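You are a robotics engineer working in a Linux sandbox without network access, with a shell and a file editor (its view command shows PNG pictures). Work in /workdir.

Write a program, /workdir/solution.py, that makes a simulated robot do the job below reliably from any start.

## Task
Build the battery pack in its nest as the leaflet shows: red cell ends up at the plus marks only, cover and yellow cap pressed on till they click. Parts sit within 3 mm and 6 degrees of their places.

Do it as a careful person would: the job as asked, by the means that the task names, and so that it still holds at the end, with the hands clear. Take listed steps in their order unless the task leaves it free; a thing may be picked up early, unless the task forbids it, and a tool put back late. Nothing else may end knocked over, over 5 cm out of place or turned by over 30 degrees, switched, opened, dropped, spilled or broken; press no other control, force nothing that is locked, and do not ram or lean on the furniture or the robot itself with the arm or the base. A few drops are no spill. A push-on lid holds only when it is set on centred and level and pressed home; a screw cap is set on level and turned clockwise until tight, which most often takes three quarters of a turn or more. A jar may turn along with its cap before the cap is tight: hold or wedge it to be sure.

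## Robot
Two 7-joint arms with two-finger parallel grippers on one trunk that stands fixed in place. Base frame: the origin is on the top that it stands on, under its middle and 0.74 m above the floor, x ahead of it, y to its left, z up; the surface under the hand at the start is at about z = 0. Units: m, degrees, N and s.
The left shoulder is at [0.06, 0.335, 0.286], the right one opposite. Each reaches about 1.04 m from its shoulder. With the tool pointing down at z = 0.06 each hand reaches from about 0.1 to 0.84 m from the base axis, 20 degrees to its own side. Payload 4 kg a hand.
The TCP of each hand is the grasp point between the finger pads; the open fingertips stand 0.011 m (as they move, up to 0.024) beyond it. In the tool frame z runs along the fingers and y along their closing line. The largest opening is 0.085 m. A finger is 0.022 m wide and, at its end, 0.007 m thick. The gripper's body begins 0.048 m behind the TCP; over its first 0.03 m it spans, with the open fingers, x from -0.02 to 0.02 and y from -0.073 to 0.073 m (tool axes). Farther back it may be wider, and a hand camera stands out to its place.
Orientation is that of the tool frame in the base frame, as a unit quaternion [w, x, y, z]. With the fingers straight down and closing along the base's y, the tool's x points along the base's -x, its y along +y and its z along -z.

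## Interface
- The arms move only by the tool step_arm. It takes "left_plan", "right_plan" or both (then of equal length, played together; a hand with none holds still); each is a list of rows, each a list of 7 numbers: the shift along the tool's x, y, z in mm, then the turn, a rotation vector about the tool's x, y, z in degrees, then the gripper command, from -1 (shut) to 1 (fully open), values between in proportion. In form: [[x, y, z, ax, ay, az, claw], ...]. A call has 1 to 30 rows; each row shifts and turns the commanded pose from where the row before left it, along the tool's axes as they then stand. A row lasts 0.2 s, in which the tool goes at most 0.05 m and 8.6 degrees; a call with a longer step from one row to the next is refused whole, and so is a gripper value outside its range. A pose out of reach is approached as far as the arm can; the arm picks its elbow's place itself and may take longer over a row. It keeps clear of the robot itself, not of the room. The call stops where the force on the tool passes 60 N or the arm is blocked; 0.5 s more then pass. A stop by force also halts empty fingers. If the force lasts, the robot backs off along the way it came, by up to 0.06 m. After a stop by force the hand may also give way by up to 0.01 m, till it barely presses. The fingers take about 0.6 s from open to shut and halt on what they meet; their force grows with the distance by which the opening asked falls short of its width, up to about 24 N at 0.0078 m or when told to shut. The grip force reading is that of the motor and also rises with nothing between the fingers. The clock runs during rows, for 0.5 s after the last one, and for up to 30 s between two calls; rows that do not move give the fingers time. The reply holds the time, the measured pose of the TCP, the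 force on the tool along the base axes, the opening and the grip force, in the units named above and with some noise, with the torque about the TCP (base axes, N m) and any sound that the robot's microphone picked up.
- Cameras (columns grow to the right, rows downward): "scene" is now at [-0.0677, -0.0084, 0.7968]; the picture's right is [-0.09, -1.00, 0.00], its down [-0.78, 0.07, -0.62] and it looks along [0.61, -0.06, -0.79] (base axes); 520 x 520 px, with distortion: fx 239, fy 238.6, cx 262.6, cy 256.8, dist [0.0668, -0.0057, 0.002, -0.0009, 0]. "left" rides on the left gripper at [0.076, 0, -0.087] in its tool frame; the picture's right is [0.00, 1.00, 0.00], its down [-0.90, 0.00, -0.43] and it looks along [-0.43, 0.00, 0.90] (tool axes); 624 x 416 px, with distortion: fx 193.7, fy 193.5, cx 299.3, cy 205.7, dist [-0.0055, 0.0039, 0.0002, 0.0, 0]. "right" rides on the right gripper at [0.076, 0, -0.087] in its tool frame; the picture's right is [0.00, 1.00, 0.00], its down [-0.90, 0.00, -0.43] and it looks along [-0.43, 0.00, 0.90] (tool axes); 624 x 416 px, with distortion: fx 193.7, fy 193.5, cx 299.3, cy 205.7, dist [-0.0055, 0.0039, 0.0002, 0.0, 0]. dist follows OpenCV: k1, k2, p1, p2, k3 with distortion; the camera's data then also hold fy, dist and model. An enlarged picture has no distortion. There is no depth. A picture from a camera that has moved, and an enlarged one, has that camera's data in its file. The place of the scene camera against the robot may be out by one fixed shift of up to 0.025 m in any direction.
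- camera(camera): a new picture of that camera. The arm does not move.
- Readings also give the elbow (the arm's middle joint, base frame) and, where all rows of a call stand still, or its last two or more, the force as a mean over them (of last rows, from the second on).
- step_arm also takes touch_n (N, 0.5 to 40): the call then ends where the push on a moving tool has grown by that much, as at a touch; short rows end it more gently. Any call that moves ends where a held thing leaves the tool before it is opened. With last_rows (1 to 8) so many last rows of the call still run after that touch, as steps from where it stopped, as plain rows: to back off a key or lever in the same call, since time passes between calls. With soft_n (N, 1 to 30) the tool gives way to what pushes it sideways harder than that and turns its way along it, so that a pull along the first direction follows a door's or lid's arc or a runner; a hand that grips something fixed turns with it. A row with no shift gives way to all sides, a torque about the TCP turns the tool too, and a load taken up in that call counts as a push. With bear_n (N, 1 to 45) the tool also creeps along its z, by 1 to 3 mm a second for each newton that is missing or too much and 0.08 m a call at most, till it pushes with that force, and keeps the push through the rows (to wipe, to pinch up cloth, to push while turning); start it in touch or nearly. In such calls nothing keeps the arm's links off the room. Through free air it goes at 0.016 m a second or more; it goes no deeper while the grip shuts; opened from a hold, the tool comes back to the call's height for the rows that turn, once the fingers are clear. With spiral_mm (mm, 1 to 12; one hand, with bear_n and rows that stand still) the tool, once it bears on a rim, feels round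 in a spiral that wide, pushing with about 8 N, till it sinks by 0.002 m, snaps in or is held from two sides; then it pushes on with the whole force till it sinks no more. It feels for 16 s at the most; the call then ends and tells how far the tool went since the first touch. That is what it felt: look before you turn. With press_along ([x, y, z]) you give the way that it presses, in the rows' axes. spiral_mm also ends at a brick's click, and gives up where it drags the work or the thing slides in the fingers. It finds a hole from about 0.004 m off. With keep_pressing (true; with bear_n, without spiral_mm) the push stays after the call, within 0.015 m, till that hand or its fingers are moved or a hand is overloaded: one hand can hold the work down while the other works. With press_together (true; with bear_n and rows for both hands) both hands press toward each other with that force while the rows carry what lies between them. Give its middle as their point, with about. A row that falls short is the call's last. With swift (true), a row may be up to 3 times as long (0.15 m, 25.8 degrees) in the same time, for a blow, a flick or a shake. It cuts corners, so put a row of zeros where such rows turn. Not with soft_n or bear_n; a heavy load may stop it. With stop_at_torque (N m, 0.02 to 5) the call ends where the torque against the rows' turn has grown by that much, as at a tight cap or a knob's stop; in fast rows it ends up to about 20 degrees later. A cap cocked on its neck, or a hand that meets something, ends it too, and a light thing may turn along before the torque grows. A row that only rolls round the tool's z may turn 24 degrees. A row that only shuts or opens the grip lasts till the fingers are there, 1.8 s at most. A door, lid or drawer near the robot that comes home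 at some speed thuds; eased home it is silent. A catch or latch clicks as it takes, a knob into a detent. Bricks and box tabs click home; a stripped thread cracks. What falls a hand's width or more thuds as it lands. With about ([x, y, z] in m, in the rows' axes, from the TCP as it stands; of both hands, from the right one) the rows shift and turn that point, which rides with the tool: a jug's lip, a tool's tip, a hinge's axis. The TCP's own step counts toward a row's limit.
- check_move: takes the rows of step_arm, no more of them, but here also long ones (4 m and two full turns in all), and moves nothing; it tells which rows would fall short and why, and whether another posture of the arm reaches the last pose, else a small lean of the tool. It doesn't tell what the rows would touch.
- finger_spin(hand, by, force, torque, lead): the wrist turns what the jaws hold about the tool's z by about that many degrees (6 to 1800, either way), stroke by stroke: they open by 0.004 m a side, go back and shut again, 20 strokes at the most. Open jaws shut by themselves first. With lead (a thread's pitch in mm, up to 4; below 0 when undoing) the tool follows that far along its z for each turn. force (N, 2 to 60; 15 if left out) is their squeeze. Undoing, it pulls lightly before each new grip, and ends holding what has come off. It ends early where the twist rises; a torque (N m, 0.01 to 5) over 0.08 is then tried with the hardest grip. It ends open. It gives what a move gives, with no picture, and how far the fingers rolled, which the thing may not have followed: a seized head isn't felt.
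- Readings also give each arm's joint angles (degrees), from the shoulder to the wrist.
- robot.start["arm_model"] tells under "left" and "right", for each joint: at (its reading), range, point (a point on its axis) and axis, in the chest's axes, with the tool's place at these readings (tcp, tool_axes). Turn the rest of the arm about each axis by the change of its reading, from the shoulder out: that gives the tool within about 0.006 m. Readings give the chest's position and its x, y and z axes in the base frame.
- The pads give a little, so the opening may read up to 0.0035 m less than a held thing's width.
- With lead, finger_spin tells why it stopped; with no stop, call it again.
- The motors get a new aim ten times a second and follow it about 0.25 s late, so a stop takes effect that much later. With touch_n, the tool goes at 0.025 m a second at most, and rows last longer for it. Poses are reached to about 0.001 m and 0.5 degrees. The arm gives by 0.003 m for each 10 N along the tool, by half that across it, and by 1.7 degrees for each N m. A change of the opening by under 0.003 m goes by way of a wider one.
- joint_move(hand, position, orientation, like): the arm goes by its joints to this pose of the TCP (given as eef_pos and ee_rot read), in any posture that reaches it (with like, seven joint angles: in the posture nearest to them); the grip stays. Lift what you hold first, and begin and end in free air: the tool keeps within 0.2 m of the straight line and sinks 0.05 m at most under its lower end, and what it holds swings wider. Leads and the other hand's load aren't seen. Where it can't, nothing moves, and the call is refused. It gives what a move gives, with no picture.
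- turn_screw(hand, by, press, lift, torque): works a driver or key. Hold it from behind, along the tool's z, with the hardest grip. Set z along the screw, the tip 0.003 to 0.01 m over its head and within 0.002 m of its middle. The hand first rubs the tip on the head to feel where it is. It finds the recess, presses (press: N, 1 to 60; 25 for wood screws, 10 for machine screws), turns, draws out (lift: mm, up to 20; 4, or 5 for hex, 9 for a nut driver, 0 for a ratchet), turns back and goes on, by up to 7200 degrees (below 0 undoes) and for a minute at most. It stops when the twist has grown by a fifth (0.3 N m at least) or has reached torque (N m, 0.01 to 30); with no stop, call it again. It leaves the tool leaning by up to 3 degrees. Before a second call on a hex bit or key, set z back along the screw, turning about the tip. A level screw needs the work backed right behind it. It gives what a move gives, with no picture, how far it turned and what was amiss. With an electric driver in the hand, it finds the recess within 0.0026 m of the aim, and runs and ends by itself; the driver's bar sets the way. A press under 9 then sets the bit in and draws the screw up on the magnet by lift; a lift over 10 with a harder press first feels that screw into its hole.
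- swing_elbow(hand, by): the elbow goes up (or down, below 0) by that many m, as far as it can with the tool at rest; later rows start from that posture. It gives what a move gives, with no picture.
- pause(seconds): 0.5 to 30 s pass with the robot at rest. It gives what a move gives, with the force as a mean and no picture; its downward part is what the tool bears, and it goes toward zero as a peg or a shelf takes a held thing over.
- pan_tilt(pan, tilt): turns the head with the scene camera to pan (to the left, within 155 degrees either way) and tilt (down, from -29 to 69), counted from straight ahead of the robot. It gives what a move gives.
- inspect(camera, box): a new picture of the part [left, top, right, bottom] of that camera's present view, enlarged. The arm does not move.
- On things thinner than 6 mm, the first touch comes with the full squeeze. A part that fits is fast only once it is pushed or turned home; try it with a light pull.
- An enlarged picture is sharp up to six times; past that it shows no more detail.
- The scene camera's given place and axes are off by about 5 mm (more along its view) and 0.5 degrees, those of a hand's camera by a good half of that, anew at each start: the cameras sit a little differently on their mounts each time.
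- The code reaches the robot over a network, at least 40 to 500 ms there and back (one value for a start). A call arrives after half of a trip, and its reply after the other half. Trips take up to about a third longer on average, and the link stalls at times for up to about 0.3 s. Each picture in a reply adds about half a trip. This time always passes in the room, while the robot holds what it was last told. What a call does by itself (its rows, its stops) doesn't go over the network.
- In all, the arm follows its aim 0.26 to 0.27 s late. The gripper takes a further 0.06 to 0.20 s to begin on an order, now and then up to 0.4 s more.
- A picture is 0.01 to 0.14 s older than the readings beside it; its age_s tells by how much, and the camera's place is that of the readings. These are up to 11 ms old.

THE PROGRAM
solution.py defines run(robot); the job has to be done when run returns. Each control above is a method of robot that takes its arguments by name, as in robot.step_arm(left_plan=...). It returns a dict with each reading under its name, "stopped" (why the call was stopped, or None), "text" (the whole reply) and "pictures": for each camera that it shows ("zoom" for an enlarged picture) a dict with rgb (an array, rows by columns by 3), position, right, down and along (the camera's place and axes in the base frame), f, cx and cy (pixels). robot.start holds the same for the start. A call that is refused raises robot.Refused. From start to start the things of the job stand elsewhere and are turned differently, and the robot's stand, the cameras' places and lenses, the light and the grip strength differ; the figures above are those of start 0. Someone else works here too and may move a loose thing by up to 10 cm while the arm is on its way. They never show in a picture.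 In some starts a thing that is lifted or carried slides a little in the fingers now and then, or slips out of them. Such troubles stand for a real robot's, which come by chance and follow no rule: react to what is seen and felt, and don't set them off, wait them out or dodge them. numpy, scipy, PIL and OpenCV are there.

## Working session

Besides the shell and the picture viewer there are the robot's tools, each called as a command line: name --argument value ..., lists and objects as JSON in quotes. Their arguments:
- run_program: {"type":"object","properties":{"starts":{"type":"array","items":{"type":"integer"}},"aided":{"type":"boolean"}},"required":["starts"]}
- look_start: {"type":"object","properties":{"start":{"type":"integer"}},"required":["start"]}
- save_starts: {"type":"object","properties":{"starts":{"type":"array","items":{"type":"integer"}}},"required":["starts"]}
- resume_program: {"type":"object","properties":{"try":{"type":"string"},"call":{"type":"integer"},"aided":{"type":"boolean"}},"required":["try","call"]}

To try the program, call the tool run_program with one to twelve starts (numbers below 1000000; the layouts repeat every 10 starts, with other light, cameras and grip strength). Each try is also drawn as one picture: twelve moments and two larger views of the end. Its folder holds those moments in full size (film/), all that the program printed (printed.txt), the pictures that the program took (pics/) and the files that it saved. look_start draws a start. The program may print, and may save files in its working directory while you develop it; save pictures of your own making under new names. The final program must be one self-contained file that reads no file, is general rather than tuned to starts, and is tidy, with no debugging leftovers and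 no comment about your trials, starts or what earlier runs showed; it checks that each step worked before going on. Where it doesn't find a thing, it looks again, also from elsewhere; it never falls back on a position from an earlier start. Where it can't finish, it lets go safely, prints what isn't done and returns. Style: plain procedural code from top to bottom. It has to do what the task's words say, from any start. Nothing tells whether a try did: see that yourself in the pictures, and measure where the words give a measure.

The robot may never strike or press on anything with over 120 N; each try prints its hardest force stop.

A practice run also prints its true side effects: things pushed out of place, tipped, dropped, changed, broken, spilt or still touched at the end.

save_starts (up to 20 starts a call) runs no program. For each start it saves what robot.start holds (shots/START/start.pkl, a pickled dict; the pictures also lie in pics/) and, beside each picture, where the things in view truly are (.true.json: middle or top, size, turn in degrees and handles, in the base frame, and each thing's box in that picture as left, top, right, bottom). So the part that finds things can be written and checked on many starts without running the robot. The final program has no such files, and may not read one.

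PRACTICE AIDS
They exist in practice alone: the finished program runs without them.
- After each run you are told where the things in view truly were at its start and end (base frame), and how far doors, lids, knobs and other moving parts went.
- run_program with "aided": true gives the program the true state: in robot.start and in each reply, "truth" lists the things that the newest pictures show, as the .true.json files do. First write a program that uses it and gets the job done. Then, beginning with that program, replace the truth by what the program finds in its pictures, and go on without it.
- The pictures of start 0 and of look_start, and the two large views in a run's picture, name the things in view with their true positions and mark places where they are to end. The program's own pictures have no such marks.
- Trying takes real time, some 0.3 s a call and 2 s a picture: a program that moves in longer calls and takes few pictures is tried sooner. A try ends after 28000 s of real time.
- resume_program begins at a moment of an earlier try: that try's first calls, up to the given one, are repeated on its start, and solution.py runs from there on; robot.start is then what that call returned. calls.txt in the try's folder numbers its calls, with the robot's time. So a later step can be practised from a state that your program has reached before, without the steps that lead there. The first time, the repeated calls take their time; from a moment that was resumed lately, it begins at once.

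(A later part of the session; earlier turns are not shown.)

```bash
cd /workdir && cat src/vision.py
```

```text
# ---------------------------------------------------------------- shapes (mm)
# A part's own axes: x along its length toward the BUTTON end, z up from its foot.

def box(length, width, z0, z1, x=0.0, y=0.0, bevel=0.0):
    corners = {(x + a * (length / 2 - c), y + b * (width / 2 - d), z)
               for a in (-1, 1) for b in (-1, 1) for c, d in ((bevel, 0), (0, bevel)) for z in (z0, z1)}
    return np.array(sorted(corners), float)


def disc(diameter, z0, z1, x=0.0, y=0.0, n=20):
    angles = np.arange(n) * 2 * np.pi / n
    return np.array([(x + diameter / 2 * np.cos(a), y + diameter / 2 * np.sin(a), z)
                     for a in angles for z in sorted({z0, z1})])


def patch(length, width, z, x=0.0, y=0.0, nx=5, ny=3):
    return np.array([(x + a * length, y + b * width, z)
                     for a in np.linspace(-0.5, 0.5, nx) for b in np.linspace(-0.5, 0.5, ny)])


def border(length, width, *heights):
    """Spots along a rectangle. Given at two heights, a spot counts if it agrees at either."""
    steps = np.linspace(-0.42, 0.42, 4)
    return np.array([[p for s in (-0.5, 0.5) for t in steps
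                      for p in ((t * length, s * width, z), (s * length, t * width, z))] for z in heights])


def dots(places, z):
    return np.array([(x, y, z) for x, y in places], float)


def faces(points):
    """The planes that bound a convex solid; None for a flat shape."""
    return np.unique(ConvexHull(points).equations.round(6), axis=0) if np.ptp(points, axis=0).min() > 0 else None


def placed(points, pose):
    return points @ pose[1].T + pose[0]


def level(x, y, z, yaw):
    return np.array([x, y, z], float), turn('z', yaw)


def joined(a, b):
    return a[0] + a[1] @ b[0], a[1] @ b[1]


def inverse(pose):
    return -pose[1].T @ pose[0], pose[1].T


def pivot(kind, pose):
    """A frame fixed to the thing, at its middle and with the axes of the base."""
    return UP * MODELS[kind]['size'][2] / 2, pose[1].T


def surround(kind, pose, margin=0):
    length, width, height = MODELS[kind]['size']
    return placed(box(length + 2 * margin, width + 2 * margin, 0, height), pose)


def apart(kind, a, b):
    """How far the thing's corners lie from each other at these two poses; of a round thing, its ends."""
    points = surround(kind, ORIGIN) * (1 if MODELS[kind]['period'] else UP)
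    return np.linalg.norm(placed(points, a) - placed(points, b), axis=1).max()


def tilt_of(R):
    return np.degrees(np.arccos(np.clip(R[2, 2], -1, 1)))


def yaw_of(R):
    return np.degrees(np.arctan2(R[1, 0], R[0, 0]))


def wrap(degrees, period=360.0):
    return (degrees + period / 2) % period - period / 2


ORIGIN = level(0, 0, 0, 0)
AXES = np.vstack([np.eye(3), -np.eye(3)])
RESTS = np.array([turn('x', angle) for angle in (0, 90, 180, 270)] + [turn('y', 90), turn('y', 270)])
COLUMNS = [-43.0, -21.5, 0.0, 21.5, 43.0]
SOCKETS = [(x, y) for x in COLUMNS for y in (12.5, -12.5)]
RACK_HOLES = [(x, y) for y in (23.0, -23.0) for x in (84.0, 42.0, 0.0, -42.0, -84.0)]
RACK_TOP, TRAY_FLOOR = 25.0, 4.0
TABS = [-43.0, -10.75, 32.25]
BETWEEN = [(x + 10.75, 0) for x in COLUMNS[:4]]


def cell_model(end):
    top = [('red', disc(12, 65, 65, n=10))] if end == 'red' else [('neutral', disc(11, 65, 65, n=10))]
    return dict(size=(18, 18, 65), period=0, colour='green',
                spots=top + [('neutral', disc(3, 65, 65, n=4)), ('not blue', disc(16, 65, 65, n=10)),
                             ('green', disc(6, 30, 42, n=4)), ('not ' + top[0][0], disc(17.4, 65, 65, n=10))],
                edges=[('green', disc(18.3, 1.0, 64.6, n=28)),
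                       ('red', disc(16.4, 65, 65)) if end == 'red' else ('not green', disc(14.8, 65.1, 65.1))])


def plate_model(length):
    return dict(size=(length, 45, 16), period=180, colour='copper',
                spots=[('copper', border(length - 4, 41, 1)), ('copper', patch(length - 8, 20, 1)),
                       ('not copper', border(length + 5, 50, 0))]
                + [('not copper', patch(0, 36, 0, side * (length / 2 + 3), nx=1)) for side in (-1, 1)],
                edges=[('warm', box(length, 45, 0, 1, bevel=1.7)), (None, box(2, 13, 1, 16))])


# For each kind of thing: its size, after how many degrees it looks the same, its main colour, the colours
# that show at spots on and around it, and convex pieces with the tone that sets off their outlines.
MODELS = {
    'nest': dict(size=(175, 115, 18), period=360, colour=None,
                 spots=[('reddish', patch(7, 40, 12.5, 74.7)),
                        ('red', dots([(x + a, -46 + b) for x in COLUMNS[::2] for a in (-5, 5) for b in (-5, 5)], 8.4)),
                        ('not red', dots([(x + a, -46 + b) for x in COLUMNS[1::2] for a in (-5, 5) for b in (-5, 5)], 8.4)),
                        ('neutral', border(168, 110, 8)), ('blue', border(190, 130, 0))],
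                 edges=[('red' if k % 2 == 0 else 'light', box(17.9, 17.9, 8.4, 8.4, x, -46)) for k, x in enumerate(COLUMNS)]
                 + [('not red' if k % 2 == 0 else 'dark', box(12.07, 2.66, 8.4, 8.4, x, -46)) for k, x in enumerate(COLUMNS)]
                 + [('not red', box(2.66, 12.07, 8.4, 8.4, x, -46)) for x in COLUMNS[::2]]
                 + [('warm', box(126.4, 68.8, 8.4, 18.3)), ('red', box(12.3, 47.5, 8.4, 12.8, 74.7, bevel=1))]),
    'rack': dict(size=(240, 96, 25), period=180, colour=None,
                 spots=[('green', np.array([dots(RACK_HOLES, z) for z in (30, 48)])),
                        ('not blue', border(230, 86, 6)), ('neutral', patch(126, 0, 25, nx=4, ny=1)),
                        ('blue', border(254, 112, 0, 25))],
                 edges=[('green', disc(18, 26, 70.5, x, y, 12)) for x, y in RACK_HOLES]),
    'shell': dict(size=(113, 56, 24), period=180, colour='sooty',
                  spots=[('charcoal', dots([(x, y) for x, _ in BETWEEN for y in (-22, 0, 22)], 24)), ('pit', dots(SOCKETS, 24)),
                         ('not charcoal', border(121, 64, 0, 22))],
                  edges=[('black', box(112.8, 56, 0, 17.5)), ('black', box(107, 49.8, 17.5, 24))]
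                  + [('hole', disc(19.1, 23, 23, x, y)) for x, y in SOCKETS]),
    'plus cell': cell_model('red'),
    'minus cell': cell_model('grey'),
    'frame': dict(size=(108, 50, 16), period=360, colour='grey',
                  spots=[('grey', dots(BETWEEN + [(x, 0) for x in COLUMNS], 12)), ('not blue', border(105, 47, 14)),
                         ('not grey', dots(SOCKETS, 12)), ('not grey', border(116, 58, 0, 16)),
                         ('reddish', patch(6, 48, 14, 50, nx=4, ny=13)[:, None])],
                  edges=[('warm', box(108, 50.4, 0, 15.1)), ('red', box(1.8, 47.5, 12.9, 12.9, 52.85))]
                  + [('hole', disc(16.5, 11.1, 11.1, x, y)) for x, y in SOCKETS]),
    'narrow plate': plate_model(17),
    'wide plate': plate_model(38.8),
    'board': dict(size=(104, 49, 22), period=360, colour='green',
                  spots=[('green', border(99, 44, 1.6)), ('white', patch(11, 26, 22, -26)),
                         ('not green', border(111, 56, 0))],
                  edges=[('green', box(104, 48.6, 0, 1.6)),
                         ('pale', np.vstack([box(16, 32, 1.6, 20, -26, bevel=1.5), box(13, 29, 22, 22, -26, bevel=1)]))]
                  + [('red', box(7, 3.2, 1.7, 1.7, x, y)) for x in TABS for y in (-9.3, 9.3)]),
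    'spring': dict(size=(10.4, 10.4, 12), period=0, colour='steel',
                   spots=[('steel', disc(8.5, 5, 11, n=8)), ('not steel', border(19, 19, 0, 12))],
                   edges=[('steel', disc(10.6, 0.9, 10.8))]),
    'button': dict(size=(16, 36, 18), period=180, colour='red',
                   spots=[('red', patch(11, 21, 17, nx=3, ny=5)), ('red', patch(8, 22, 3, nx=3, ny=3)),
                          ('not red', border(23, 42, 0, 17))],
                   edges=[('red', np.vstack([box(16, 26, 0, 15), box(12, 22, 17.5, 17.5)])), ('red', box(11.7, 36, 0, 2))]),
    'cover': dict(size=(113, 56, 78), period=360, colour='sooty',
                  spots=[('charcoal', patch(30, 20, 70, 10)), ('charcoal', patch(10, 46, 70, -47, nx=3, ny=5)),
                         ('charcoal', border(110, 50, 70)), ('pit', patch(12, 27, 74, -26, nx=3)),
                         ('pit', patch(12, 22, 70, 43, nx=3)), ('not charcoal', border(123, 66, 0, 70))],
                  edges=[('black', box(113.3, 56, 0, 70)), ('warm', box(113, 55.8, 70, 70)), ('hole', box(19, 35.5, 74.4, 74.4, -26)),
                         ('hole', box(20, 30, 70.2, 70.2, 43))]),
    'cap': dict(size=(29, 45, 12.3), period=180, colour='yellow',
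                spots=[('yellow', border(24, 40, 12)), ('yellow', patch(12, 24, 12)), ('not yellow', border(36, 52, 0, 12)),
                       ('blue', border(50, 66, 0))],
                edges=[('warm', np.vstack([box(28.6, 44.6, 0, 11.3), box(26.6, 42.6, 12.3, 12.3)]))]),
}


# ---------------------------------------------------------------- pictures

TABLE_COLOUR = np.array([0.335, 0.565, 0.83])   # the blue top, with white at one


def ramp(value, low, high):
    return np.clip((value - low) / (high - low), 0, 1)


def balanced(rgb, hand):
    """The picture with the camera's cast and exposure taken out by way of the table's colour."""
    pixels = rgb[::4, ::4].reshape(-1, 3).astype(float)
    table = pixels[(pixels[:, 2] > 1.5 * pixels[:, 0]) & (pixels[:, 2] > 1.15 * pixels[:, 1]) & (pixels[:, 2] > 60)]
    if len(table) > 0.03 * len(pixels):
        table = table[table[:, 2] >= np.median(table[:, 2])]
        gains[hand] = TABLE_COLOUR / np.median(table, axis=0)
    return cv2.GaussianBlur((rgb * gains.get(hand, 1 / 220)).astype(np.float32), (0, 0), 0.8)


def speck(view):
    """Where the picture is without hue and full of fine detail, as on a coil of steel."""
    scale = view['f'] / view['eye'][2]
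    detail = np.hypot(*np.gradient(tone(view, 'shade')))
    soft = cv2.GaussianBlur(view['image'], (0, 0), scale)
    busy = ramp(cv2.GaussianBlur(np.minimum(detail, 0.05), (0, 0), 0.7 * scale), 0.008, 0.032)
    dull = ramp(np.ptp(soft, axis=2) / (soft.max(axis=2) + 0.03), 0.55, 0.35)
    return cv2.erode((busy * dull).astype(np.float32), cv2.getStructuringElement(cv2.MORPH_ELLIPSE, (5, 5)))


def colour(view, name):
    """How surely each pixel has this colour, from 0 to 1."""
    if name.startswith('not '):
        return 1 - colour(view, name[4:])
    if name not in view['colours']:
        r, g, b = cv2.split(view['image'])
        top = np.maximum(np.maximum(r, g), b) + 0.03
        dull = ramp((top - 0.03 - np.minimum(np.minimum(r, g), b)) / top, 0.42, 0.25)
        view['colours'][name] = {
            'blue': lambda: ramp((b - r) / top, 0.25, 0.42) * ramp((b - g) / top, 0.0, 0.15),
            'green': lambda: ramp((g - np.maximum(r, b)) / top, 0.05, 0.2),
            'red': lambda: ramp((r - g) / top, 0.3, 0.55) * ramp((g - b) / top, 0.22, 0.12),
            'reddish': lambda: ramp((r - g) / top, 0.0, 0.3),
            'copper': lambda: ramp((r - g) / top, 0.18, 0.33) * ramp((g - b) / top, 0.06, 0.14),
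            'yellow': lambda: ramp((g - b) / top, 0.25, 0.45) * ramp((r - g) / top, -0.1, 0.0) * ramp(g, 0.3, 0.45),
            'neutral': lambda: dull,
            'charcoal': lambda: dull * ramp(r, 0.06, 0.11) * ramp(r, 0.55, 0.42),
            'sooty': lambda: ramp(top, 0.56, 0.42) * ramp((b - r) / top, 0.5, 0.38) * ramp(np.maximum(r, g) - b, 0.1, 0.05),
            'pit': lambda: ramp(r, 0.16, 0.1) * ramp(top, 0.33, 0.23),
            'grey': lambda: dull * ramp(top, 0.3, 0.42) * ramp(r, 0.95, 0.8),
            'steel': lambda: speck(view),
            'white': lambda: dull * ramp(r, 0.55, 0.75),
        }[name]()
    return view['colours'][name]


def tone(view, name):
    """A plain mix of the colour channels, in which edges keep their true place."""
    if name.startswith('not '):
        return -tone(view, name[4:])
    if name == 'steel':
        return colour(view, name)
    if name == 'shade':
        return 0.5 * np.log(view['image'].mean(axis=2) + 0.08)
    mix = {'light': (0.33, 0.33, 0.33), 'dark': (-0.33, -0.33, -0.33), 'black': (0.7, 0, -1.4), 'hole': (-0.6, -0.4, 0), 'pale': (1, 0, 0), 'red': (1, -1, 0),
           'green': (-0.3, 1, -0.7), 'warm': (1, 0, -1), 'cool': (-3, 0, 3.2)}[name]
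    return view['image'] @ np.float32(mix)


def project(view, points):
    local = (points - view['eye']) @ view['axes']
    return view['centre'] + view['f'] * local[..., :2] / np.maximum(local[..., 2:], 1.0)


def sample(image, pixels, outside):
    flat = pixels.reshape(-1, 2).T
    values = ndimage.map_coordinates(image, flat[::-1], order=1, cval=outside)
    return values.reshape(pixels.shape[:-1])


def entry(eye, points, planes, margin):
    """Which part of the way from the eye to each point lies before a convex solid; 1 if it is not in the way."""
    start = planes[:, :3] @ eye + planes[:, 3] + margin
    slope = (points - eye) @ planes[:, :3].T
    cross = -start / np.where(abs(slope) < 1e-9, 1e-9, slope)
    enter = np.where(slope < 0, cross, 0).max(axis=1)
    leave = np.where(slope >= 0, cross, 1).min(axis=1)
    return np.where(enter < np.minimum(leave, 1), enter, 1)


def hidden(eye, points, planes, margin=0.4):
    return entry(eye, points, planes, margin) < 1


def finger_solids(width):
    tip, half = tip_length(width), width / 2
    return [box(span, depth, tip - z0, tip - z1, y=side * (half + depth / 2 - 0.6))
            for side in (-1, 1) for span, depth, z0, z1 in ((24, 9.5, 39, -1), (26, 16, 50, 7), (42, 36, 90, 36))]


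def mark_fingers(view, width):
    """Note what the hand's own fingers hide."""
    solids = [placed(solid, view['tool']) for solid in finger_solids(width)]
    covered = np.zeros(view['image'].shape[:2], np.uint8)
    for solid in solids:
        cv2.fillConvexPoly(covered, cv2.convexHull(project(view, solid).astype(np.int32)), 1)
    return dict(view, fingers=[faces(solid) for solid in solids], covered=covered > 0)


def read_off(image, pixels, outside):
    """The image's values at the nearest pixels."""
    u, v = np.moveaxis(np.clip(pixels + 1.5, 0, np.array(image.shape[::-1]) + 1).astype(int), -1, 0)
    return np.pad(image, 1, constant_values=outside)[v, u]


def likeness(view, spots, places, turns):
    """How well the colours agree with a thing at each of these places and turns, from 0 to 1."""
    total = np.ones(len(places))
    for name, points in spots:
        pixels = project(view, points @ turns.transpose(0, 2, 1)[:, None] + places[:, None, None])
        total *= 0.03 + 0.97 * read_off(np.where(view['covered'], 0.6, colour(view, name)), pixels, 0.3).max(axis=1).mean(axis=1)
    return total


def search(view, kind, floor, centre, radius, avoid=()):
    """The pose within the radius where the picture looks most like this thing, and its likeness."""
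    model = MODELS[kind]

    def rated(poses):
        turns = Rotation.from_rotvec(poses[:, 2:] * UP, degrees=True).as_matrix()
        return likeness(view, model['spots'], poses * [1, 1, 0] + floor * UP, turns)
< truncated lines 299-300 >
...el['size'][0] / 4, 8)
    swing = np.degrees(2.5 * step / max(model['size'][:2])) if model['period'] else 0
    ticks = np.arange(-int(radius / step), int(radius / step) + 1) * step
    places = np.stack(np.meshgrid(ticks, ticks), -1).reshape(-1, 2) + centre[:2]
    name, points = model['spots'][0]
    points = points.reshape(-1, 3)
    near = int(2 * np.hypot(*points[:, :2].T).min() * view['f'] / (view['eye'][2] - floor - points[0, 2])) + 5
    pixels = project(view, np.c_[places, np.full(len(places), floor + points[0, 2])])
    keep = sample(cv2.dilate(colour(view, name), np.ones((near, near), np.uint8)), pixels, 0) > 0.4
    for other in avoid:
        keep &= np.hypot(*(places - other[:2]).T) > 0.7 * min(model['size'][:2])
    if not keep.any():
        return None, 0.0
    yaws = np.arange(0, model['period'], swing) if swing else [0.0]
    poses = np.vstack([np.c_[places[keep], np.full(keep.sum(), yaw)] for yaw in yaws])
    scores = np.concatenate([rated(poses[k:k + 5000]) for k in range(0, len(poses), 5000)])
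    nudges = np.array([(a, b, c) for a in (-1, 0, 1) for b in (-1, 0, 1) for c in (-1, 0, 1)]) * [step, step, swing]
    for scale, count in ((0.5, 60), (0.25, 30), (0.12, 12), (0.06, 6)):
        poses = np.unique((poses[np.argsort(-scores)[:count], None] + nudges * scale).reshape(-1, 3), axis=0)
        scores = rated(poses)
    best = poses[scores.argmax()]
    alike = (scores > 0.98 * scores.max()) & (abs(poses - best) <= [step, step, swing]).all(axis=1)
    x, y, yaw = poses[alike].mean(axis=0)
    return level(x, y, floor, yaw), scores.max()


def scale_at(view, kind, pose):
    """Pixels to the mm at the thing."""
    return view['f'] / np.linalg.norm(view['eye'] - pose[0] - pose[1] @ UP * MODELS[kind]['size'][2] / 2)


def outline(view, kind, pose):
    """The visible outlines of the thing's pieces: for each its tone, points in the thing's axes and
    their outward directions in the picture."""
    pieces = [(name, points, faces(points)) for name, points in MODELS[kind]['edges']]
    eye = (view['eye'] - pose[0]) @ pose[1]
    lines = []
    for name, points, own in pieces:
        pixels = project(view, placed(points, pose))
        hull = cv2.convexHull(pixels.astype(np.float32), returnPoints=False)[:, 0]
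        marks, normals, run = [], [], 3.0
        for a, b in zip(hull, np.roll(hull, -1)):
            dx, dy = pixels[b] - pixels[a]
            length = min(np.hypot(dx, dy), 2000)
            for t in np.arange(run, length, 6) / length:
                marks.append(points[a] + t * (points[b] - points[a]))
                normals.append(np.array([dy, -dx]) / np.hypot(dx, dy))
            run = (run - length) % 6
        if name is None or not marks or (own is None and eye[2] < points[0, 2]):
            continue
        marks, normals = np.array(marks), np.array(normals)
        at = project(view, placed(marks, pose))
        normals *= np.sign(((at - pixels.mean(axis=0)) * normals).sum(axis=1))[:, None]
        seen = ((at > 4) & (at < np.array(view['image'].shape[1::-1]) - 5)).all(axis=1)
        for other_name, other, planes in pieces:
            if planes is not None and planes is not own and (own is not None or (planes @ np.r_[points.mean(axis=0), 1]).max() > -0.5):
                seen &= ~hidden(eye, marks, planes)
                if other_name == name and own is not None:
                    ring = cv2.convexHull(project(view, placed(other, pose)).astype(np.float32))
                    seen &= [cv2.pointPolygonTest(ring, tuple(map(float, p)), False) < 0 for p in at + 1.5 * normals]
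        for planes in view['fingers']:
            seen &= ~hidden(view['eye'], placed(marks, pose), planes, 0)
        if seen.any():
            lines.append((name, marks[seen], normals[seen]))
    return lines


def learn(view, kind, pose):
    """All edges that this picture shows on the thing, in the form of an outline."""
    solids = [planes for planes in (faces(points) for _, points in MODELS[kind]['edges']) if planes is not None]
    eye = (view['eye'] - pose[0]) @ pose[1]
    free = cv2.erode((~view['covered']).astype(np.uint8), np.ones((5, 5), np.uint8), borderValue=0) > 0
    lines = []
    for name in ('shade', MODELS[kind]['edges'][0][0]):
        image = tone(view, name).astype(np.float32)
        dy, dx = np.gradient(image)
        v, u = np.nonzero(free & (cv2.Canny((dx * 2000).astype(np.int16), (dy * 2000).astype(np.int16), 25, 45, L2gradient=True) > 0))
        normals = -np.c_[dx[v, u], dy[v, u]] / np.hypot(dx[v, u], dy[v, u])[:, None]
        at = np.c_[u, v] + normals * steepest(image, np.c_[u, v], normals, 1)[0][:, None]
        far = eye + 400 * np.c_[(at - view['centre']) / view['f'], np.ones(len(at))] @ view['axes'].T @ pose[1]
        depth = np.min([entry(eye, far, planes, -0.5) for planes in solids], axis=0)
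        on = np.flatnonzero(depth < 1)
        on = on[np.random.default_rng(0).permutation(len(on))[:400]]
        if len(on):
            lines.append((name, eye + depth[on, None] * (far[on] - eye), normals[on]))
    return lines


def steepest(image, at, normals, reach):
    """Where the image falls most steeply along each normal (pixels), and whether that is a clear edge."""
    offsets = np.arange(-reach - 2, reach + 3.0)
    profile = sample(image, at[:, None] + normals[:, None] * offsets[:, None], np.nan)
    drop = np.nan_to_num(profile[:, :-2] - profile[:, 2:]) / 2
    peak = drop[:, 1:-1].argmax(axis=1) + 1
    left, mid, right = (drop[np.arange(len(peak)), peak + k] for k in (-1, 0, 1))
    shift = offsets[peak + 1] + 0.5 * np.clip((left - right) / np.minimum(left - 2 * mid + right, -1e-6), -1, 1)
    return shift, (mid >= left) & (mid >= right) & (mid > 0.008)


def weight(name):
    return 0.3 if name == 'hole' else 1.0


def shifted(pose, change, about=ORIGIN):
    """The pose after a shift (mm) and a turn (degrees) along the axes of about, a frame fixed to the thing."""
    step = np.array(change[:3], float), Rotation.from_rotvec(change[3:], degrees=True).as_matrix()
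    return joined(joined(joined(pose, about), step), inverse(about))


def sweep(views, kind, pose, limits, about=ORIGIN, learnt=None):
    """Try shifts and turns within the limits, ever finer. Returns the pose whose outline meets the most edges."""
    random, limits = np.random.default_rng(0), np.array(limits, float)
    lever = np.repeat([1, np.radians(max(MODELS[kind]['size']) / 2)], 3)
    lines = [(k, name, placed(marks[::2], inverse(about)), normals[::2])
             for k, view in enumerate(views) for name, marks, normals in learnt or outline(view, kind, pose)]
    scales = [scale_at(view, kind, pose) for view in views]
    finest = max(0.7, 1.2 / min(scales))
    cells = np.prod(2 * (limits * lever)[limits > 0] / finest)
    count = int(np.clip(2 * cells, 200, 6000))
    step = finest * max(1, (cells / count) ** (1 / np.count_nonzero(limits)))
    changes = random.uniform(-1, 1, (count, 6)) * limits
    while True:
        turns = Rotation.from_rotvec(changes[:, 3:], degrees=True).as_matrix()
        total, slopes = np.zeros(len(changes)), {}
        for k, name, marks, normals in lines:
            view, width = views[k], step * scales[k]
            if (k, name) not in slopes:
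                slopes[k, name] = np.gradient(cv2.GaussianBlur(tone(view, name), (0, 0), 0.5 * width))
            pixels = project(view, placed(marks @ turns.transpose(0, 2, 1) + changes[:, None, :3], joined(pose, about)))
            u, v = np.moveaxis(np.clip(pixels + 0.5, 0, np.array(view['image'].shape[1::-1]) - 1).astype(int), -1, 0)
            drop = -(slopes[k, name][1][v, u] * normals[:, 0] + slopes[k, name][0][v, u] * normals[:, 1]) * width
            total += weight(name) * np.tanh(np.maximum(drop, 0) / 0.12).sum(axis=1)
        best = changes[np.argsort(-total)[:30]]
        if step <= finest:
            return shifted(pose, best[0], about)
        changes = np.vstack([best, np.repeat(best, 60, axis=0) + random.normal(0, 0.5 * step, (1800, 6)) / lever * (limits > 0)])
        step = max(finest, 0.7 * step)


def edges_near(view, kind, pose, span, learnt=None):
    """For each point of the outline the edge within span (mm) of it. A row holds the point, the edge's
    pixel, its outward direction in mm to the pixel, and a weight that is zero where no edge shows."""
    scale = scale_at(view, kind, pose)
    rows = [np.zeros((0, 8))]
    for name, marks, normals in learnt or outline(view, kind, pose):
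        at = project(view, placed(marks, pose))
        shift, clear = steepest(tone(view, name), at, normals, max(2, int(span * scale)))
        rows.append(np.c_[marks, at + normals * shift[:, None], normals / scale, clear * weight(name)])
    return np.vstack(rows)


def misfit(view, pose, edges):
    """How far (mm) the edges lie from the outline at this pose."""
    return ((project(view, placed(edges[:, :3], pose)) - edges[:, 3:5]) * edges[:, 5:7]).sum(axis=1)


def fit(views, kind, pose, freedom, about=ORIGIN, learnt=None):
    """Lay the thing's outline on the edges in the pictures. freedom: how far it is likely to shift (mm) and
    turn (degrees). Returns the pose and the share of the outline that has an edge."""
    freedom, x = np.array(freedom, float), np.zeros(6)

    def errors_at(x):
        return np.concatenate([misfit(view, shifted(pose, x * freedom, about), rows) for view, rows in zip(views, edges)])

    for span in (1.0, 0.7, 0.5) if learnt else (1.8, 1.3, 1.0):
        edges = [edges_near(view, kind, shifted(pose, x * freedom, about), span, learnt) for view in views]
        weights = np.vstack(edges)[:, 7]
        if np.count_nonzero(weights) < 6:
            return pose, 0.0
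        for _ in range(4):
            errors = errors_at(x)
            slopes = np.array([errors_at(x + d) - errors for d in np.eye(6) * 1e-3]) * 1e3
            weighted = slopes * weights / (1 + (errors * 4 / span) ** 2)
            x -= np.linalg.solve(weighted @ slopes.T + 0.1 * np.eye(6), weighted @ errors + 0.1 * x)
    tolerance = max(0.5, 1.2 / scale_at(views[0], kind, pose))
    return shifted(pose, x * freedom, about), np.mean((abs(errors_at(x)) < tolerance) & (weights > 0))


def locate(view, kind, floor, centre, radius, avoid=()):
    """Find a thing that stands on a level floor. Returns its pose and how sure that is, from 0 to 1."""
    pose, score = search(view, kind, floor, centre, radius, avoid)
    if score < 0.2:
        return None, 0.0
    limits = np.array([6, 6, 0, 0, 0, 6 if MODELS[kind]['period'] else 0])
    pose, share = fit([view], kind, sweep([view], kind, pose, limits), limits)
    return pose, score * share


def contrast(view, patches, points, width):
    """For each set of points: how well their convex outline parts the patches from the rest of the picture,
    and the share of that outline that the picture shows."""
    pixels = project(view, points)
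    corners = np.take_along_axis(pixels, (pixels @ disc(2, 0, 0, n=16)[:, :2].T).argmax(axis=1)[..., None], axis=1)
    sides = np.roll(corners, -1, axis=1) - corners
    lengths = np.linalg.norm(sides, axis=2, keepdims=True) + 1e-6
    outward = (sides[..., ::-1] * [width, -width] / lengths)[:, :, None]
    at = corners[:, :, None] + sides[:, :, None] * np.array([[0.12], [0.37], [0.63], [0.88]])
    soft = cv2.GaussianBlur(patches, (0, 0), 0.5 * width)
    shown = read_off(~view['covered'], at + outward, False) * lengths / lengths.sum(axis=1, keepdims=True) / 4
    return ((read_off(soft, at - outward, 0) - read_off(soft, at + outward, 0)) * shown).sum(axis=(1, 2)), shown.sum(axis=(1, 2))


def hunt(views, patches, kind, centre, reach):
    """Poses within reach (x, y) of the centre, on any side and at any height, at which the thing's main piece fills a patch
    of its colour in the pictures. Returns them with their scores, the best first."""
    random, count = np.random.default_rng(0), 60000
    piece = MODELS[kind]['edges'][0][1]
    middle = piece.mean(axis=0)
    rays = [(np.argwhere(patch > 0.25)[:, ::-1] - view['centre']) / view['f'] for view, patch in zip(views, patches)]
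    eyes = np.repeat([view['eye'] for view in views], [len(part) for part in rays], axis=0)
    rays = np.vstack([np.c_[part, np.ones(len(part))] @ view['axes'].T for view, part in zip(views, rays)])
    if not len(rays):
        return []
    picks = random.integers(len(rays), size=count)
    turns = Rotation.from_rotvec(random.uniform(0, 2 * np.pi, (count, 1)) * UP).as_matrix() @ random.choice(RESTS, count)
    heights = (turns[:, 2] @ (middle - piece).T).max(axis=1) + random.uniform(-60, 90, count).clip(0)
    places = eyes[picks] + rays[picks] * ((heights - eyes[picks, 2]) / rays[picks, 2])[:, None]
    near = np.flatnonzero((abs(places - centre)[:, :2] < reach).all(axis=1))[:15000]
    if not len(near):
        return []
    places, turns = places[None, near], turns[None, near]
    lever = np.linalg.norm(piece - middle, axis=1).max()
    for width, keep in zip(np.geomspace(0.15 * lever + 1, 1, 9), (240, 180, 130, 90, 60, 40, 30, 24, 24)):
        points = ((piece - middle) @ turns.swapaxes(-1, -2) + places[:, :, None]).reshape(-1, len(piece), 3)
        steps, shown = np.sum([contrast(view, patch, points, max(width * view['f'] / (view['eye'] - centre)[2], 1.5))
                               for view, patch in zip(views, patches)], axis=0)
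        foot = points[..., 2].min(axis=1)
        scores = (steps / np.maximum(shown, 1) - np.maximum(-0.02 * foot, 0.0006 * foot)).reshape(places.shape[:2])
        chains = np.argsort(-scores.max(axis=0))[:keep]
        best = scores.argmax(axis=0)[chains], chains
        found = list(zip(places[best], turns[best], scores[best]))
        nudges = random.normal(0, 0.6 * width, (30, len(chains), 6)) * random.uniform(0, 1.5, (30, 1, 1))
        nudges[0] = 0
        places = places[best] + nudges[..., :3]
        turns = Rotation.from_rotvec(nudges[..., 3:].reshape(-1, 3) * 1.5 / lever).as_matrix().reshape(30, -1, 3, 3) @ turns[best]
    return [((place - R @ middle, R), score) for place, R, score in found]


def flips(kind, pose):
    """The poses in which the thing's main piece fills the same room as in this one."""
    about = MODELS[kind]['edges'][0][1].mean(axis=0), np.eye(3)
    return [pose] + [shifted(pose, 180 * change, about) for change in np.eye(6)[3:6 if MODELS[kind]['period'] == 360 else 4]]


def top_likeness(views, kind, pose):
    """How well the colours on the thing's top agree in the pictures that show it; neutral if none does."""
    spots = [(name, points) for name, points in MODELS[kind]['spots'] if not name.startswith(('not', 'blue'))]
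    top = placed(UP * MODELS[kind]['size'][2], pose)
    facing = np.array([(view['eye'] - top) @ pose[1][:, 2] / np.linalg.norm(view['eye'] - top) for view in views]).clip(0)
    scores = [likeness(view, spots, pose[0][None], pose[1][None])[0] for view in views]
    return (facing @ scores + 0.02 * 0.15) / (facing.sum() + 0.02)
```

```bash
cd /workdir && sed -n 1,420p src/main.py
```

```text
# ---------------------------------------------------------------- looking

def mounted(view, correction):
    """The view with its camera put where the correction of the mount says."""
    axes = view['given axes']
    return dict(view, eye=view['tool'][0] + axes @ (lens[view['hand']]['place'] + correction[:3]),
                axes=axes @ Rotation.from_rotvec(correction[3:], degrees=True).as_matrix())


def look(robot, hand, points=None):
    """An enlarged picture from a hand's camera that holds these points, or else a wide one."""
    p, R = tcp(hand)
    camera = lens[hand]
    width, height = camera['size']
    if points is None:
        middle, half = camera['centre'] + [0, -0.42 * camera['f']], 0.64 * camera['f']
    else:
        axes = R @ camera['axes']
        pixels = project(dict(camera, eye=p + axes @ camera['place'], axes=axes), points).clip(0, camera['size'])
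        middle = (pixels.min(axis=0) + pixels.max(axis=0)) / 2
        half = max(np.ptp(pixels[:, 0]) / 3, np.ptp(pixels[:, 1]) / 2, 35)
    half = np.array([1.5, 1]) * min(half, height / 2, width / 3)
    middle = np.clip(middle, half, camera['size'] - half)
    picture = robot.inspect(camera=hand, box=[int(round(v)) for v in (*(middle - half), *(middle + half))])['pictures']['zoom']
    view = {'hand': hand, 'tool': (p, R), 'given axes': np.array([picture[k] for k in ('right', 'down', 'along')]).T,
            'f': picture['f'], 'centre': np.array([picture['cx'], picture['cy']]),
            'image': balanced(picture['rgb'], hand), 'colours': {}}
    return mark_fingers(mounted(view, mount[hand]), opening(hand))


def make_room(robot, hand, y):
    """Take the other hand well away from the nest and from the place where this one will work."""
    other = HANDS[hand == 'left']
    aside = max(SIDE[other] * pack['y'] + 400, SIDE[other] * y + 320)
    if SIDE[other] * aim[other][0][1] < aside - 30 or aim[other][0][2] < 280:
        travel(robot, other, np.array([400.0, SIDE[other] * aside, 300.0]), upright(180), 300)


def nearer_hand(y):
    return 'left' if y > pack['y'] else 'right'


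def look_from(robot, hand, place, yaw=180, points=None):
    make_room(robot, hand, place[1])
    travel(robot, hand, np.array(place, float), upright(yaw), place[2], 85, slack=60)
    return look(robot, hand, points)


def survey(robot, again=False):
    """Wide pictures of the whole table; asked again, it takes them from other places."""
    x, ys, z = (450, (70, 300, 530), 280) if again else (420, (190, 440), 330)
    return [look_from(robot, hand, [x, y * SIDE[hand], z]) for hand in HANDS for y in ys]


def map_table(views):
    """Note the bare places on the table with the room around each, and the stand of the leaflet."""
    grid = np.moveaxis(np.mgrid[200:700:4, -700:700:4, 0:1], 0, -1)[:, :, 0].astype(float)
    white, blue = (np.max([read_off(colour(view, name) * ~view['covered'], project(view, grid), 0) for view in views], axis=0) > 0.5
                   for name in ('white', 'blue'))
    places = np.dstack([grid[..., :2], 4 * ndimage.distance_transform_edt(blue)])[::8, ::8].reshape(-1, 3)
    pack['spare'] = places[(places[:, 2] > 40) & (places[:, 0] > 380)]
    low, high = grid[blue].min(axis=0), grid[blue].max(axis=0)
    pack['table'] = (low + high) / 2, (high - low)[:2] / 2 - [0, 60]
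    labels = ndimage.label(white)[0]
    sheet = grid[labels == np.bincount(labels[:15].ravel(), white[:15].ravel()).argmax()]
    right, left = (sheet[(sheet @ [1, side / 2, 0]).argmax()] for side in (-1, 1))
    ahead = np.cross(left - right, UP) / np.linalg.norm(left - right)
    pack['leaflet'] = np.array([corner - back * ahead + z * UP for corner in (left, right)
                                for back, z in ((0, 0), (140, 270), (190, 270), (190, 0))])


def middle_of(kind, pose):
    return placed(pivot(kind, pose)[0], pose)


def others_like(name):
    """The middles of the other things that could be taken for this one."""
    family = kinds[name].split()[-1]
    return [middle_of(kinds[other], pose) for other, pose in {**where, **built}.items()
            if other != name and kinds[other].endswith(family)]


def patches_of(view, name, ruled_out=()):
    """Where the picture has the thing's main colour; it counts for less where something else is known to be."""
    hue, trust = MODELS[kinds[name]]['colour'], np.ones(view['covered'].shape, np.float32)
    twins = [placed(MODELS[kinds[other]]['edges'][0][1], pose) for other, pose in {**where, **built}.items()
             if other != name and MODELS[kinds[other]]['colour'] == hue]
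    for value, solids in ((0.75, obstacles(name)), (0.3, twins), (0, [pack['leaflet'], *ruled_out])):
        for solid in solids:
            cv2.fillConvexPoly(trust, cv2.convexHull(project(view, solid).astype(np.int32)), value)
    return colour(view, hue) * trust * ~view['covered']


def pose_in(views, name, guess):
    """The thing's whole pose, with height and tilt, from close pictures of several sides, and how well it fits."""
    kind, results = kinds[name], [(0, guess, 0)]
    starts = [guess, sweep(views, kind, guess, (9, 9, 10, 10, 10, 8), pivot(kind, guess))]
    for pose, _ in hunt(views, [patches_of(view, name) for view in views], kind, middle_of(kind, guess), 70):
        if len(starts) < 5 and all(apart(kind, flip, start) > 5 for start in starts[2:] for flip in flips(kind, pose)):
            starts.append(pose)
    for pose in starts[:2] + [flip for start in starts[2:] for flip in flips(kind, start)]:
        about = pivot(kind, pose)
        pose, share = fit(views, kind, sweep(views, kind, pose, [3] * 6, about), [3] * 6, about)
        if all(np.linalg.norm(middle_of(kind, pose) - other) > 10 for other in others_like(name)):
            results.append((share * (0.3 + top_likeness(views, kind, pose)), pose, share))
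    _, pose, share = max(results, key=lambda result: result[0])
    if tilt_of(pose[1]) < (15 if kind == 'spring' else 3):
        x, y, z = middle_of(kind, pose) - pivot(kind, pose)[0]
        floor = min((0, TRAY_FLOOR, z), key=lambda floor: abs(floor - z) or 2.5)
        return fit(views, kind, level(x, y, floor, yaw_of(pose[1])), (3, 3, 0, 0, 0, 3))
    if tilt_of(pose[1]) > 30 and not MODELS[kind]['period']:
        pose = shifted(pose, [0, 0, 0, 0, 0, np.degrees(np.arctan2(pose[1][2, 1], pose[1][2, 0]))])
    return pose, share


def measure(robot, name, guess):
    """Look at the thing from four sides. Returns its pose and how well that fits."""
    kind = kinds[name]
    x, y, _ = middle_of(kind, guess)
    hand = nearer_hand(y)
    place = np.array([max(x, 310), y, max(surround(kind, guess)[:, 2].max() + 60, sky() + 30)])
    yaw, twist = heading(hand, (place, DOWN))
    points = np.vstack([surround(kind, guess) + 30 * axis for axis in AXES])
    return pose_in([look_from(robot, hand, place, yaw - twist + swing, points) for swing in (-130, -43, 43, 130)], name, guess)


def find_again(robot, name):
    """Look for a thing that is not where it was: around that place, over the whole table, and once more from elsewhere."""
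    kind, (x, y, _), ruled_out = kinds[name], where[name][0], []
    for stage, (tries, least) in enumerate(((1, 0.5), (3, 0.25), (2, 0.15))):
        views = survey(robot, stage > 1) if stage else [look_from(robot, nearer_hand(y), [max(x - 70, 330), y, 230])]
        for _ in range(tries):
            finds = hunt(views, [patches_of(view, name, ruled_out) for view in views], kind, *pack['table'])
            guess, score = finds[0] if finds else (None, 0)
            if score < least:
                break
            pose, share = measure(robot, name, guess)
            if share > 0.8 * GOOD_FIT.get(kind, 0.6):
                where[name] = pose
                return
            ruled_out.append(surround(kind, guess, 4))
    raise Trouble('the %s is not to be found' % name)


def calibrate(robot, nest):
    """Fit the nest's pose and the mounts of both hand cameras to pictures of the nest's marks."""
    shots = []
    for hand in HANDS:
        make_room(robot, hand, nest[0][1])
        for swing, back, aside, height in ((0, 60, 90, 190), (90, 10, 0, 105), (0, 20, -70, 105), (-90, 40, 0, 105)):
            R = upright(180 + swing * SIDE[hand])
            travel(robot, hand, nest[0] + [0, aside * SIDE[hand], height] - back * R[:, 0], R, height, 85)
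            view = look(robot, hand, surround('nest', nest, -5))
            pose, _ = search(view, 'nest', 0, nest[0], 12)
            if pose is not None:
                pose, share = fit([view], 'nest', sweep([view], 'nest', pose, (4, 4, 4, 0, 0, 2)), (5, 5, 4, 0.5, 0.5, 3))
                edges = edges_near(view, 'nest', pose, 0.8)
                if share > 0.5:
                    shots.append((view, edges[edges[:, 7] > 0]))
        if sum(view['hand'] == hand for view, _ in shots) < 3:
            raise Trouble("the nest's marks could not be measured")
    spread = np.tile([4, 4, 4, 0.4, 0.4, 0.4], 2)

    def errors(x):
        pose = level(x[0], x[1], 0, x[2])
        corrections = dict(zip(HANDS, x[3:].reshape(2, 6)))
        return np.concatenate([misfit(mounted(view, corrections[view['hand']]), pose, edges) for view, edges in shots]
                              + [0.5 * x[3:] / spread])

    x = least_squares(errors, np.r_[nest[0][:2], yaw_of(nest[1]), np.zeros(12)]).x
    x = least_squares(errors, x, loss='soft_l1', f_scale=0.2).x
    mount.update(zip(HANDS, x[3:].reshape(2, 6)))
    return level(x[0], x[1], 0, x[2])


# ---------------------------------------------------------------- gripping

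# Ways to hold each kind, the best first: the axis along which the fingers close, the width there,
# the grip's place along the part's length and the height of the fingertips over its foot.
GRIPS = {
    'shell': [('y', width, x, z) for width, z in ((55.8, 13), (50, 20.3)) for x in (0, 14, -14, 28, -28)],
    'plus cell': [('x', 18, 0, 50)],
    'minus cell': [('x', 18, 0, 52)],
    'frame': [('y', 50, x, z) for z in (4, 10) for x in (0, 14, -14, 28, -28)],
    'narrow plate': [('x', 2, 0, 6)],
    'wide plate': [('x', 2, 0, 6)],
    'board': [('y', 32, -26, z) for z in (7, 13)],
    'spring': [('y', 10.4, 4, 3.5)],
    'button': [('y', 26, 0, 6)],
    'cover': [('y', 56, x, z) for z in (42, 56) for x in (0, 15, -15)],
    'cap': [(axis, width, 0, z) for z in (3, 7) for axis, width in (('y', 44.6), ('x', 28.6))],
}


PRESS_AT = {'cover': (10, 0, 70), 'cap': (0, 0, 12.3)}      # where a part that clicks is pressed
GOOD_FIT = {'shell': 0.45, 'frame': 0.4, 'spring': 0.35, 'cover': 0.45}


def obstacles(but):
    """The corners of the nest, of the pack and of the loose things."""
    tiers = (175, 115, 0, 12), (127, 69, 0, 19), (114, 57, 0, pack['top'])
    return ([placed(box(*tier), pack['nest']) for tier in tiers]
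            + [surround(kinds[name], pose) for name, pose in where.items() if name != but])


def walls_around(name, table):
    """The planes that bound all else, solid by solid, with the table's top at this height."""
    solids = [faces(np.vstack([corners, corners * [1, 1, 0]])) for corners in obstacles(name) + [pack['leaflet']]]
    return np.array([np.resize(planes, (20, 4)) for planes in solids + [[0, 0, 1, -table]]])


def gap(points, pose, walls):
    """The least gap between these points of a body at this pose and the walls."""
    return (walls[..., :3] @ placed(points, pose).T + walls[..., 3:]).max(axis=1).min()


def gripper(width):
    """Points on the fingers, the camera and the wrist, in the tool's axes."""
    half, tip = width / 2, tip_length(width)
    profile = [(11, half, 0), (11, half + 8, 0), (13, half + 14, 9), (13, half + 16, 33), (18, half + 32, 43),
               (20, half + 34, 60), (20, 0, 60), (20, max(half + 34, 60), 80), (38, 72, 100), (38, 20, 100)]
    profile += [(45, 45, h) for h in range(130, 380, 40)]
    return np.array([(a * x, b * y, tip - h) for x, y, h in profile for a in (-1, -0.5, 0, 0.5, 1) for b in (-1, 1)]
                    + [(x, y, z) for x in (50, 75, 100) for y in (-25, 0, 25) for z in (-72, -110)], float)


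def bulk(kind):
    """Points that fill the thing."""
    return np.mgrid[-0.5:0.5:4j, -0.5:0.5:4j, 0:1:4j].reshape(3, -1).T * MODELS[kind]['size']


def alike(kind, pose, like):
    """The poses in which the thing looks the same as in this one; those of a round thing line up with like."""
    period = MODELS[kind]['period']
    first = 0 if period else yaw_of(like[1]) - yaw_of(pose[1])
    return [shifted(pose, [0, 0, 0, 0, 0, first + angle]) for angle in range(0, 360, period or 45)]


def ways_to_set(name, goal):
    """Each way to take a thing that stands upright, or nearly, and set it at the goal, with its cost."""
    kind = kinds[name]
    ends = [goal] if kind == 'spring' else alike(kind, goal, goal)[::1 if MODELS[kind]['period'] else 4]
    poses = alike(kind, where[name], goal)
    for rank, (axis, width, x, z) in enumerate(GRIPS[kind]):
        for yaw, lean, hand in product((0, 180) if axis == 'y' else (90, 270), (0, 15, -15, 30, -30), HANDS):
            R = upright(yaw) @ turn('y', lean)
            tips = np.array([x, 0, z + 11 * abs(R[2, 0])]) + (11 * R[:, 2] * [1, 1, 0] if width > 20 else 0)
            grip = tips - tip_length(width) * R[:, 2], R
            end = min(ends, key=lambda end: strain(hand, joined(end, grip)))
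            cost = rank + 0.5 * abs(lean) + strain(hand, joined(end, grip))
            for pose in poses:
                yield cost, dict(hand=hand, pose=pose, grip=grip, width=width, end=end, rest=None)


def ways_to_turn(name):
    """Each way to take a toppled thing and set it down on another side, or on the same one elsewhere, with its cost."""
    kind, pose = kinds[name], where[name]
    size, is_round = np.array(MODELS[kind]['size']), not MODELS[kind]['period']
    up = AXES[(AXES @ pose[1][2]).argmax()]
    for ahead, lean, sign, hand in product(AXES[AXES @ up == 0], (0, 35, 45, 55), (1, -1), HANDS):
        closing, top = sign * np.cross(up, ahead), ahead if lean else up
        width, height, length = abs(closing) @ size, abs(up) @ size, abs(ahead) @ size
        if width > 79 or (is_round and (closing[2] or ahead[1])):
            continue
        steps = {1: 0, 0: 1 + (abs(np.cross(top, UP)) @ size > 79), -1: 2}[top[2]]
        cos, sin = np.cos(np.radians(lean)), np.sin(np.radians(lean))
        along = -cos * up - sin * ahead
        tips = UP * size[2] / 2 + up * (max(height - 20, 2 + 11 * sin) - height / 2)
        if lean:
            tips += ahead * (max(length - 20, min(2 + 11 * cos, length - 7.5)) - length / 2)
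        grip = tips - tip_length(width) * along, np.c_[np.cross(closing, along), closing, along]
        yield 40 * steps, dict(hand=hand, pose=pose, grip=grip, width=width, rest=np.array([np.cross(closing, top), closing, top]))


def spare_place(name, plan, rest):
    """The best pose on the bare table for the thing in this grip, resting on the side that rest turns down. Returns it with its cost."""
    kind, hand, options = kinds[name], plan['hand'], []
    need = max(MODELS[kind]['size']) / 2 + 45
    for yaw in range(0, 360, 45):
        R = turn('z', yaw) @ rest
        corners = surround(kind, (np.zeros(3), R))
        foot = np.r_[corners.mean(axis=0)[:2], corners[:, 2].min()]
        for x, y, room in pack['spare']:
            end = [x, y, 0] - foot, R
            options.append((strain(hand, joined(end, plan['grip'])) + max(0, need - room)
                            + np.linalg.norm(end[0] - [where[name][0], pack['nest'][0]], axis=1).sum() / 50, end))
    walls, points = walls_around(name, -100), np.vstack([bulk(kind), placed(gripper(plan['width'] + 6), plan['grip'])])
    return cheapest(options, lambda end: 3 * max(0, 30 - gap(points, end, walls)))


def cheapest(options, extra):
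    """The option with the least cost, once its extra cost is added, and that cost."""
    best, least = None, np.inf
    for cost, option in sorted(options, key=lambda option: option[0]):
        if cost < least:
            cost += extra(option)
            best, least = (option, cost) if cost < least else (best, least)
    return best, least


def plan_grip(name, goal, failed):
    """The best way to take the thing, unlike the ways that have failed."""
    walls, options = walls_around(name, -1), []
    for cost, plan in ways_to_set(name, goal) if tilt_of(where[name][1]) < 45 else ways_to_turn(name):
        hand, tool = plan['hand'], joined(plan['pose'], plan['grip'])
        again = sum(old['hand'] == hand and np.linalg.norm(old['tool'][0] - tool[0]) < 5
                    and angle_between(old['tool'][1], tool[1]) < 8 for old in failed)
        cost += strain(hand, tool) + 18 * (hand != nearer_hand(where[name][0][1])) + 20 * again
        options += [(cost + 10 - play, dict(plan, tool=tool, open=min(plan['width'] + play, 85))) for play in (10, 6)]

    def extra(plan):
        cost = 30 * max(0, 3 - gap(gripper(plan['open']), plan['tool'], walls))
        if plan['rest'] is not None:
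            plan['end'], more = spare_place(name, plan, plan['rest'])
            cost += more
        return cost

    return cheapest(options, extra)[0]


def sky():
    """The height that clears all on the table."""
    return np.vstack(obstacles(None))[:, 2].max() + 14


def below_tcp(R, width):
    """How far the lowest corner of the fingertips lies under the TCP."""
    return -tip_length(width) * R[2, 2] + 11 * abs(R[2, 0]) + (width / 2 + 7) * abs(R[2, 1])


def approach(robot, name, goal, failed, plan):
    """Bring a hand over the thing and measure it from there. Fills in the plan for taking it."""
    kind, close = kinds[name], False
    for _ in range(8):
        plan.update(plan_grip(name, goal, failed))
        hand, pose, (p, R) = plan['hand'], plan['pose'], plan['tool']
        tips = below_tcp(R, plan['open'])
        low = surround(kind, pose)[:, 2].max() + 22 + tips
        hover = np.r_[p[:2], low]
        if not close and gap(gripper(plan['open']), (hover, R), walls_around(name, -100)) < 25:
            hover[2] = max(low, sky() + tips)
        make_room(robot, hand, p[1])
        travel(robot, hand, hover, R, hover[2] if close else sky() + tips + 10, plan['open'])
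        view = look(robot, hand, surround(kind, pose, 14))
        if tilt_of(pose[1]) < 1:
            found, sure = locate(view, kind, pose[0][2], pose[0], 28, others_like(name))
        else:
            about = pivot(kind, pose)
            found, sure = fit([view], kind, sweep([view], kind, pose, (7, 7, 0, 0, 0, 7), about), (3, 3, 0.5, 1, 1, 3), about)
        if sure < 0.3:
            close = False
            find_again(robot, name)
            continue
        where[name] = found = min(alike(kind, found, pose), key=lambda other: angle_between(other[1], pose[1]))
        shift, spin = np.linalg.norm(found[0] - pose[0]), angle_between(found[1], pose[1])
        if shift < 6 and spin < 6 and hover[2] < low + 18:
            plan.update(pose=found, tool=joined(found, plan['grip']))
            return
        close = shift < 6 and spin < 6
    raise Trouble('the %s does not stay in view' % name)


def grasp(robot, name, plan):
    """Close the fingers on the thing and note in the plan how it sits in them."""
    hand, kind, (p, R) = plan['hand'], kinds[name], plan['tool']
    above = np.r_[p[:2], aim[hand][0][2] - 17]
    if move(robot, hand, [(above, R)], touch_n=6) or move(robot, hand, [(p, R)], step=4, touch_n=4):
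        raise Trouble('the fingers met something beside the %s' % name)
    seen, meant = joined(inverse(tcp(hand)), plan['pose']), inverse(plan['grip'])
    width = set_jaws(robot, hand, 0)
    slack = min(2.5, plan['width'] / 2) if plan['rest'] is None else 0.35 * plan['width']
    if not plan['width'] - slack < width < plan['width'] + 2:
        raise Trouble('the fingers did not close on the %s' % name)
    plan.update(held=(np.array([seen[0][0], meant[0][1], seen[0][2]]), meant[1]), holds=width, learnt=None)
    if not kind.endswith('cell'):
        pose = joined(tcp(hand), plan['held'])
        plan['learnt'] = learn(look(robot, hand, surround(kind, pose, 10)), kind, pose)


def holding(plan):
    return 'holds' in plan and abs(opening(plan['hand']) - plan['holds']) < min(2.5, plan['holds'] / 2)


def slide(view, kind, pose, width, learnt):
    """The pose of a held thing, which may have slid down between the pads and swung about them."""
    p, R = view['tool']
    ahead = np.cross(R[:, 1], -UP) / np.linalg.norm(np.cross(R[:, 1], -UP))
    pads = joined(inverse(pose), (p + (tip_length(width) - 7) * R[:, 2], np.c_[ahead, R[:, 1], np.cross(ahead, R[:, 1])]))
    freedom = np.array([0.02, 0.3, 3, 0.3, 0.03 * max(MODELS[kind]['size']), 0.3])
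    found, share = fit([view], kind, pose, freedom, pads, learnt)
    for limits, gain in (((0, 0, 16, 0, 8, 0), 0.05), ((12, 0, 25, 0, 60, 0), 0.15)):
        if share + gain < 0.85:
            freedom[0] = max(freedom[0], limits[0] / 4)
            other, better = fit([view], kind, sweep([view], kind, pose, limits, pads, learnt), freedom, pads, learnt)
            if better > share + gain:
                found, share = other, better
    return found, share


def check_hold(robot, name, plan):
    """See how the thing sits in the fingers now, and correct the plan if it has slid. Returns whether it has."""
    if not holding(plan):
        raise Trouble('the %s has left the fingers' % name)
    kind, tool = kinds[name], tcp(plan['hand'])
    pose = joined(tool, plan['held'])
    found, share = slide(look(robot, plan['hand'], surround(kind, pose, 10)), kind, pose, plan['holds'], plan['learnt'])
    plan['last'] = joined(inverse(tool), found), share, plan['held']
    if share < 0.3:
        raise Trouble('the %s hangs askew in the fingers' % name)
    slid = apart(kind, found, pose) > 1.3
    if slid:
        plan['held'] = joined(inverse(tool), found)
    return slid


def carry(robot, name, plan, end, more=0):
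    """Lift the held thing and take it over the end pose, no higher than it takes to clear all even if it slides."""
    hand, kind = plan['hand'], kinds[name]
```

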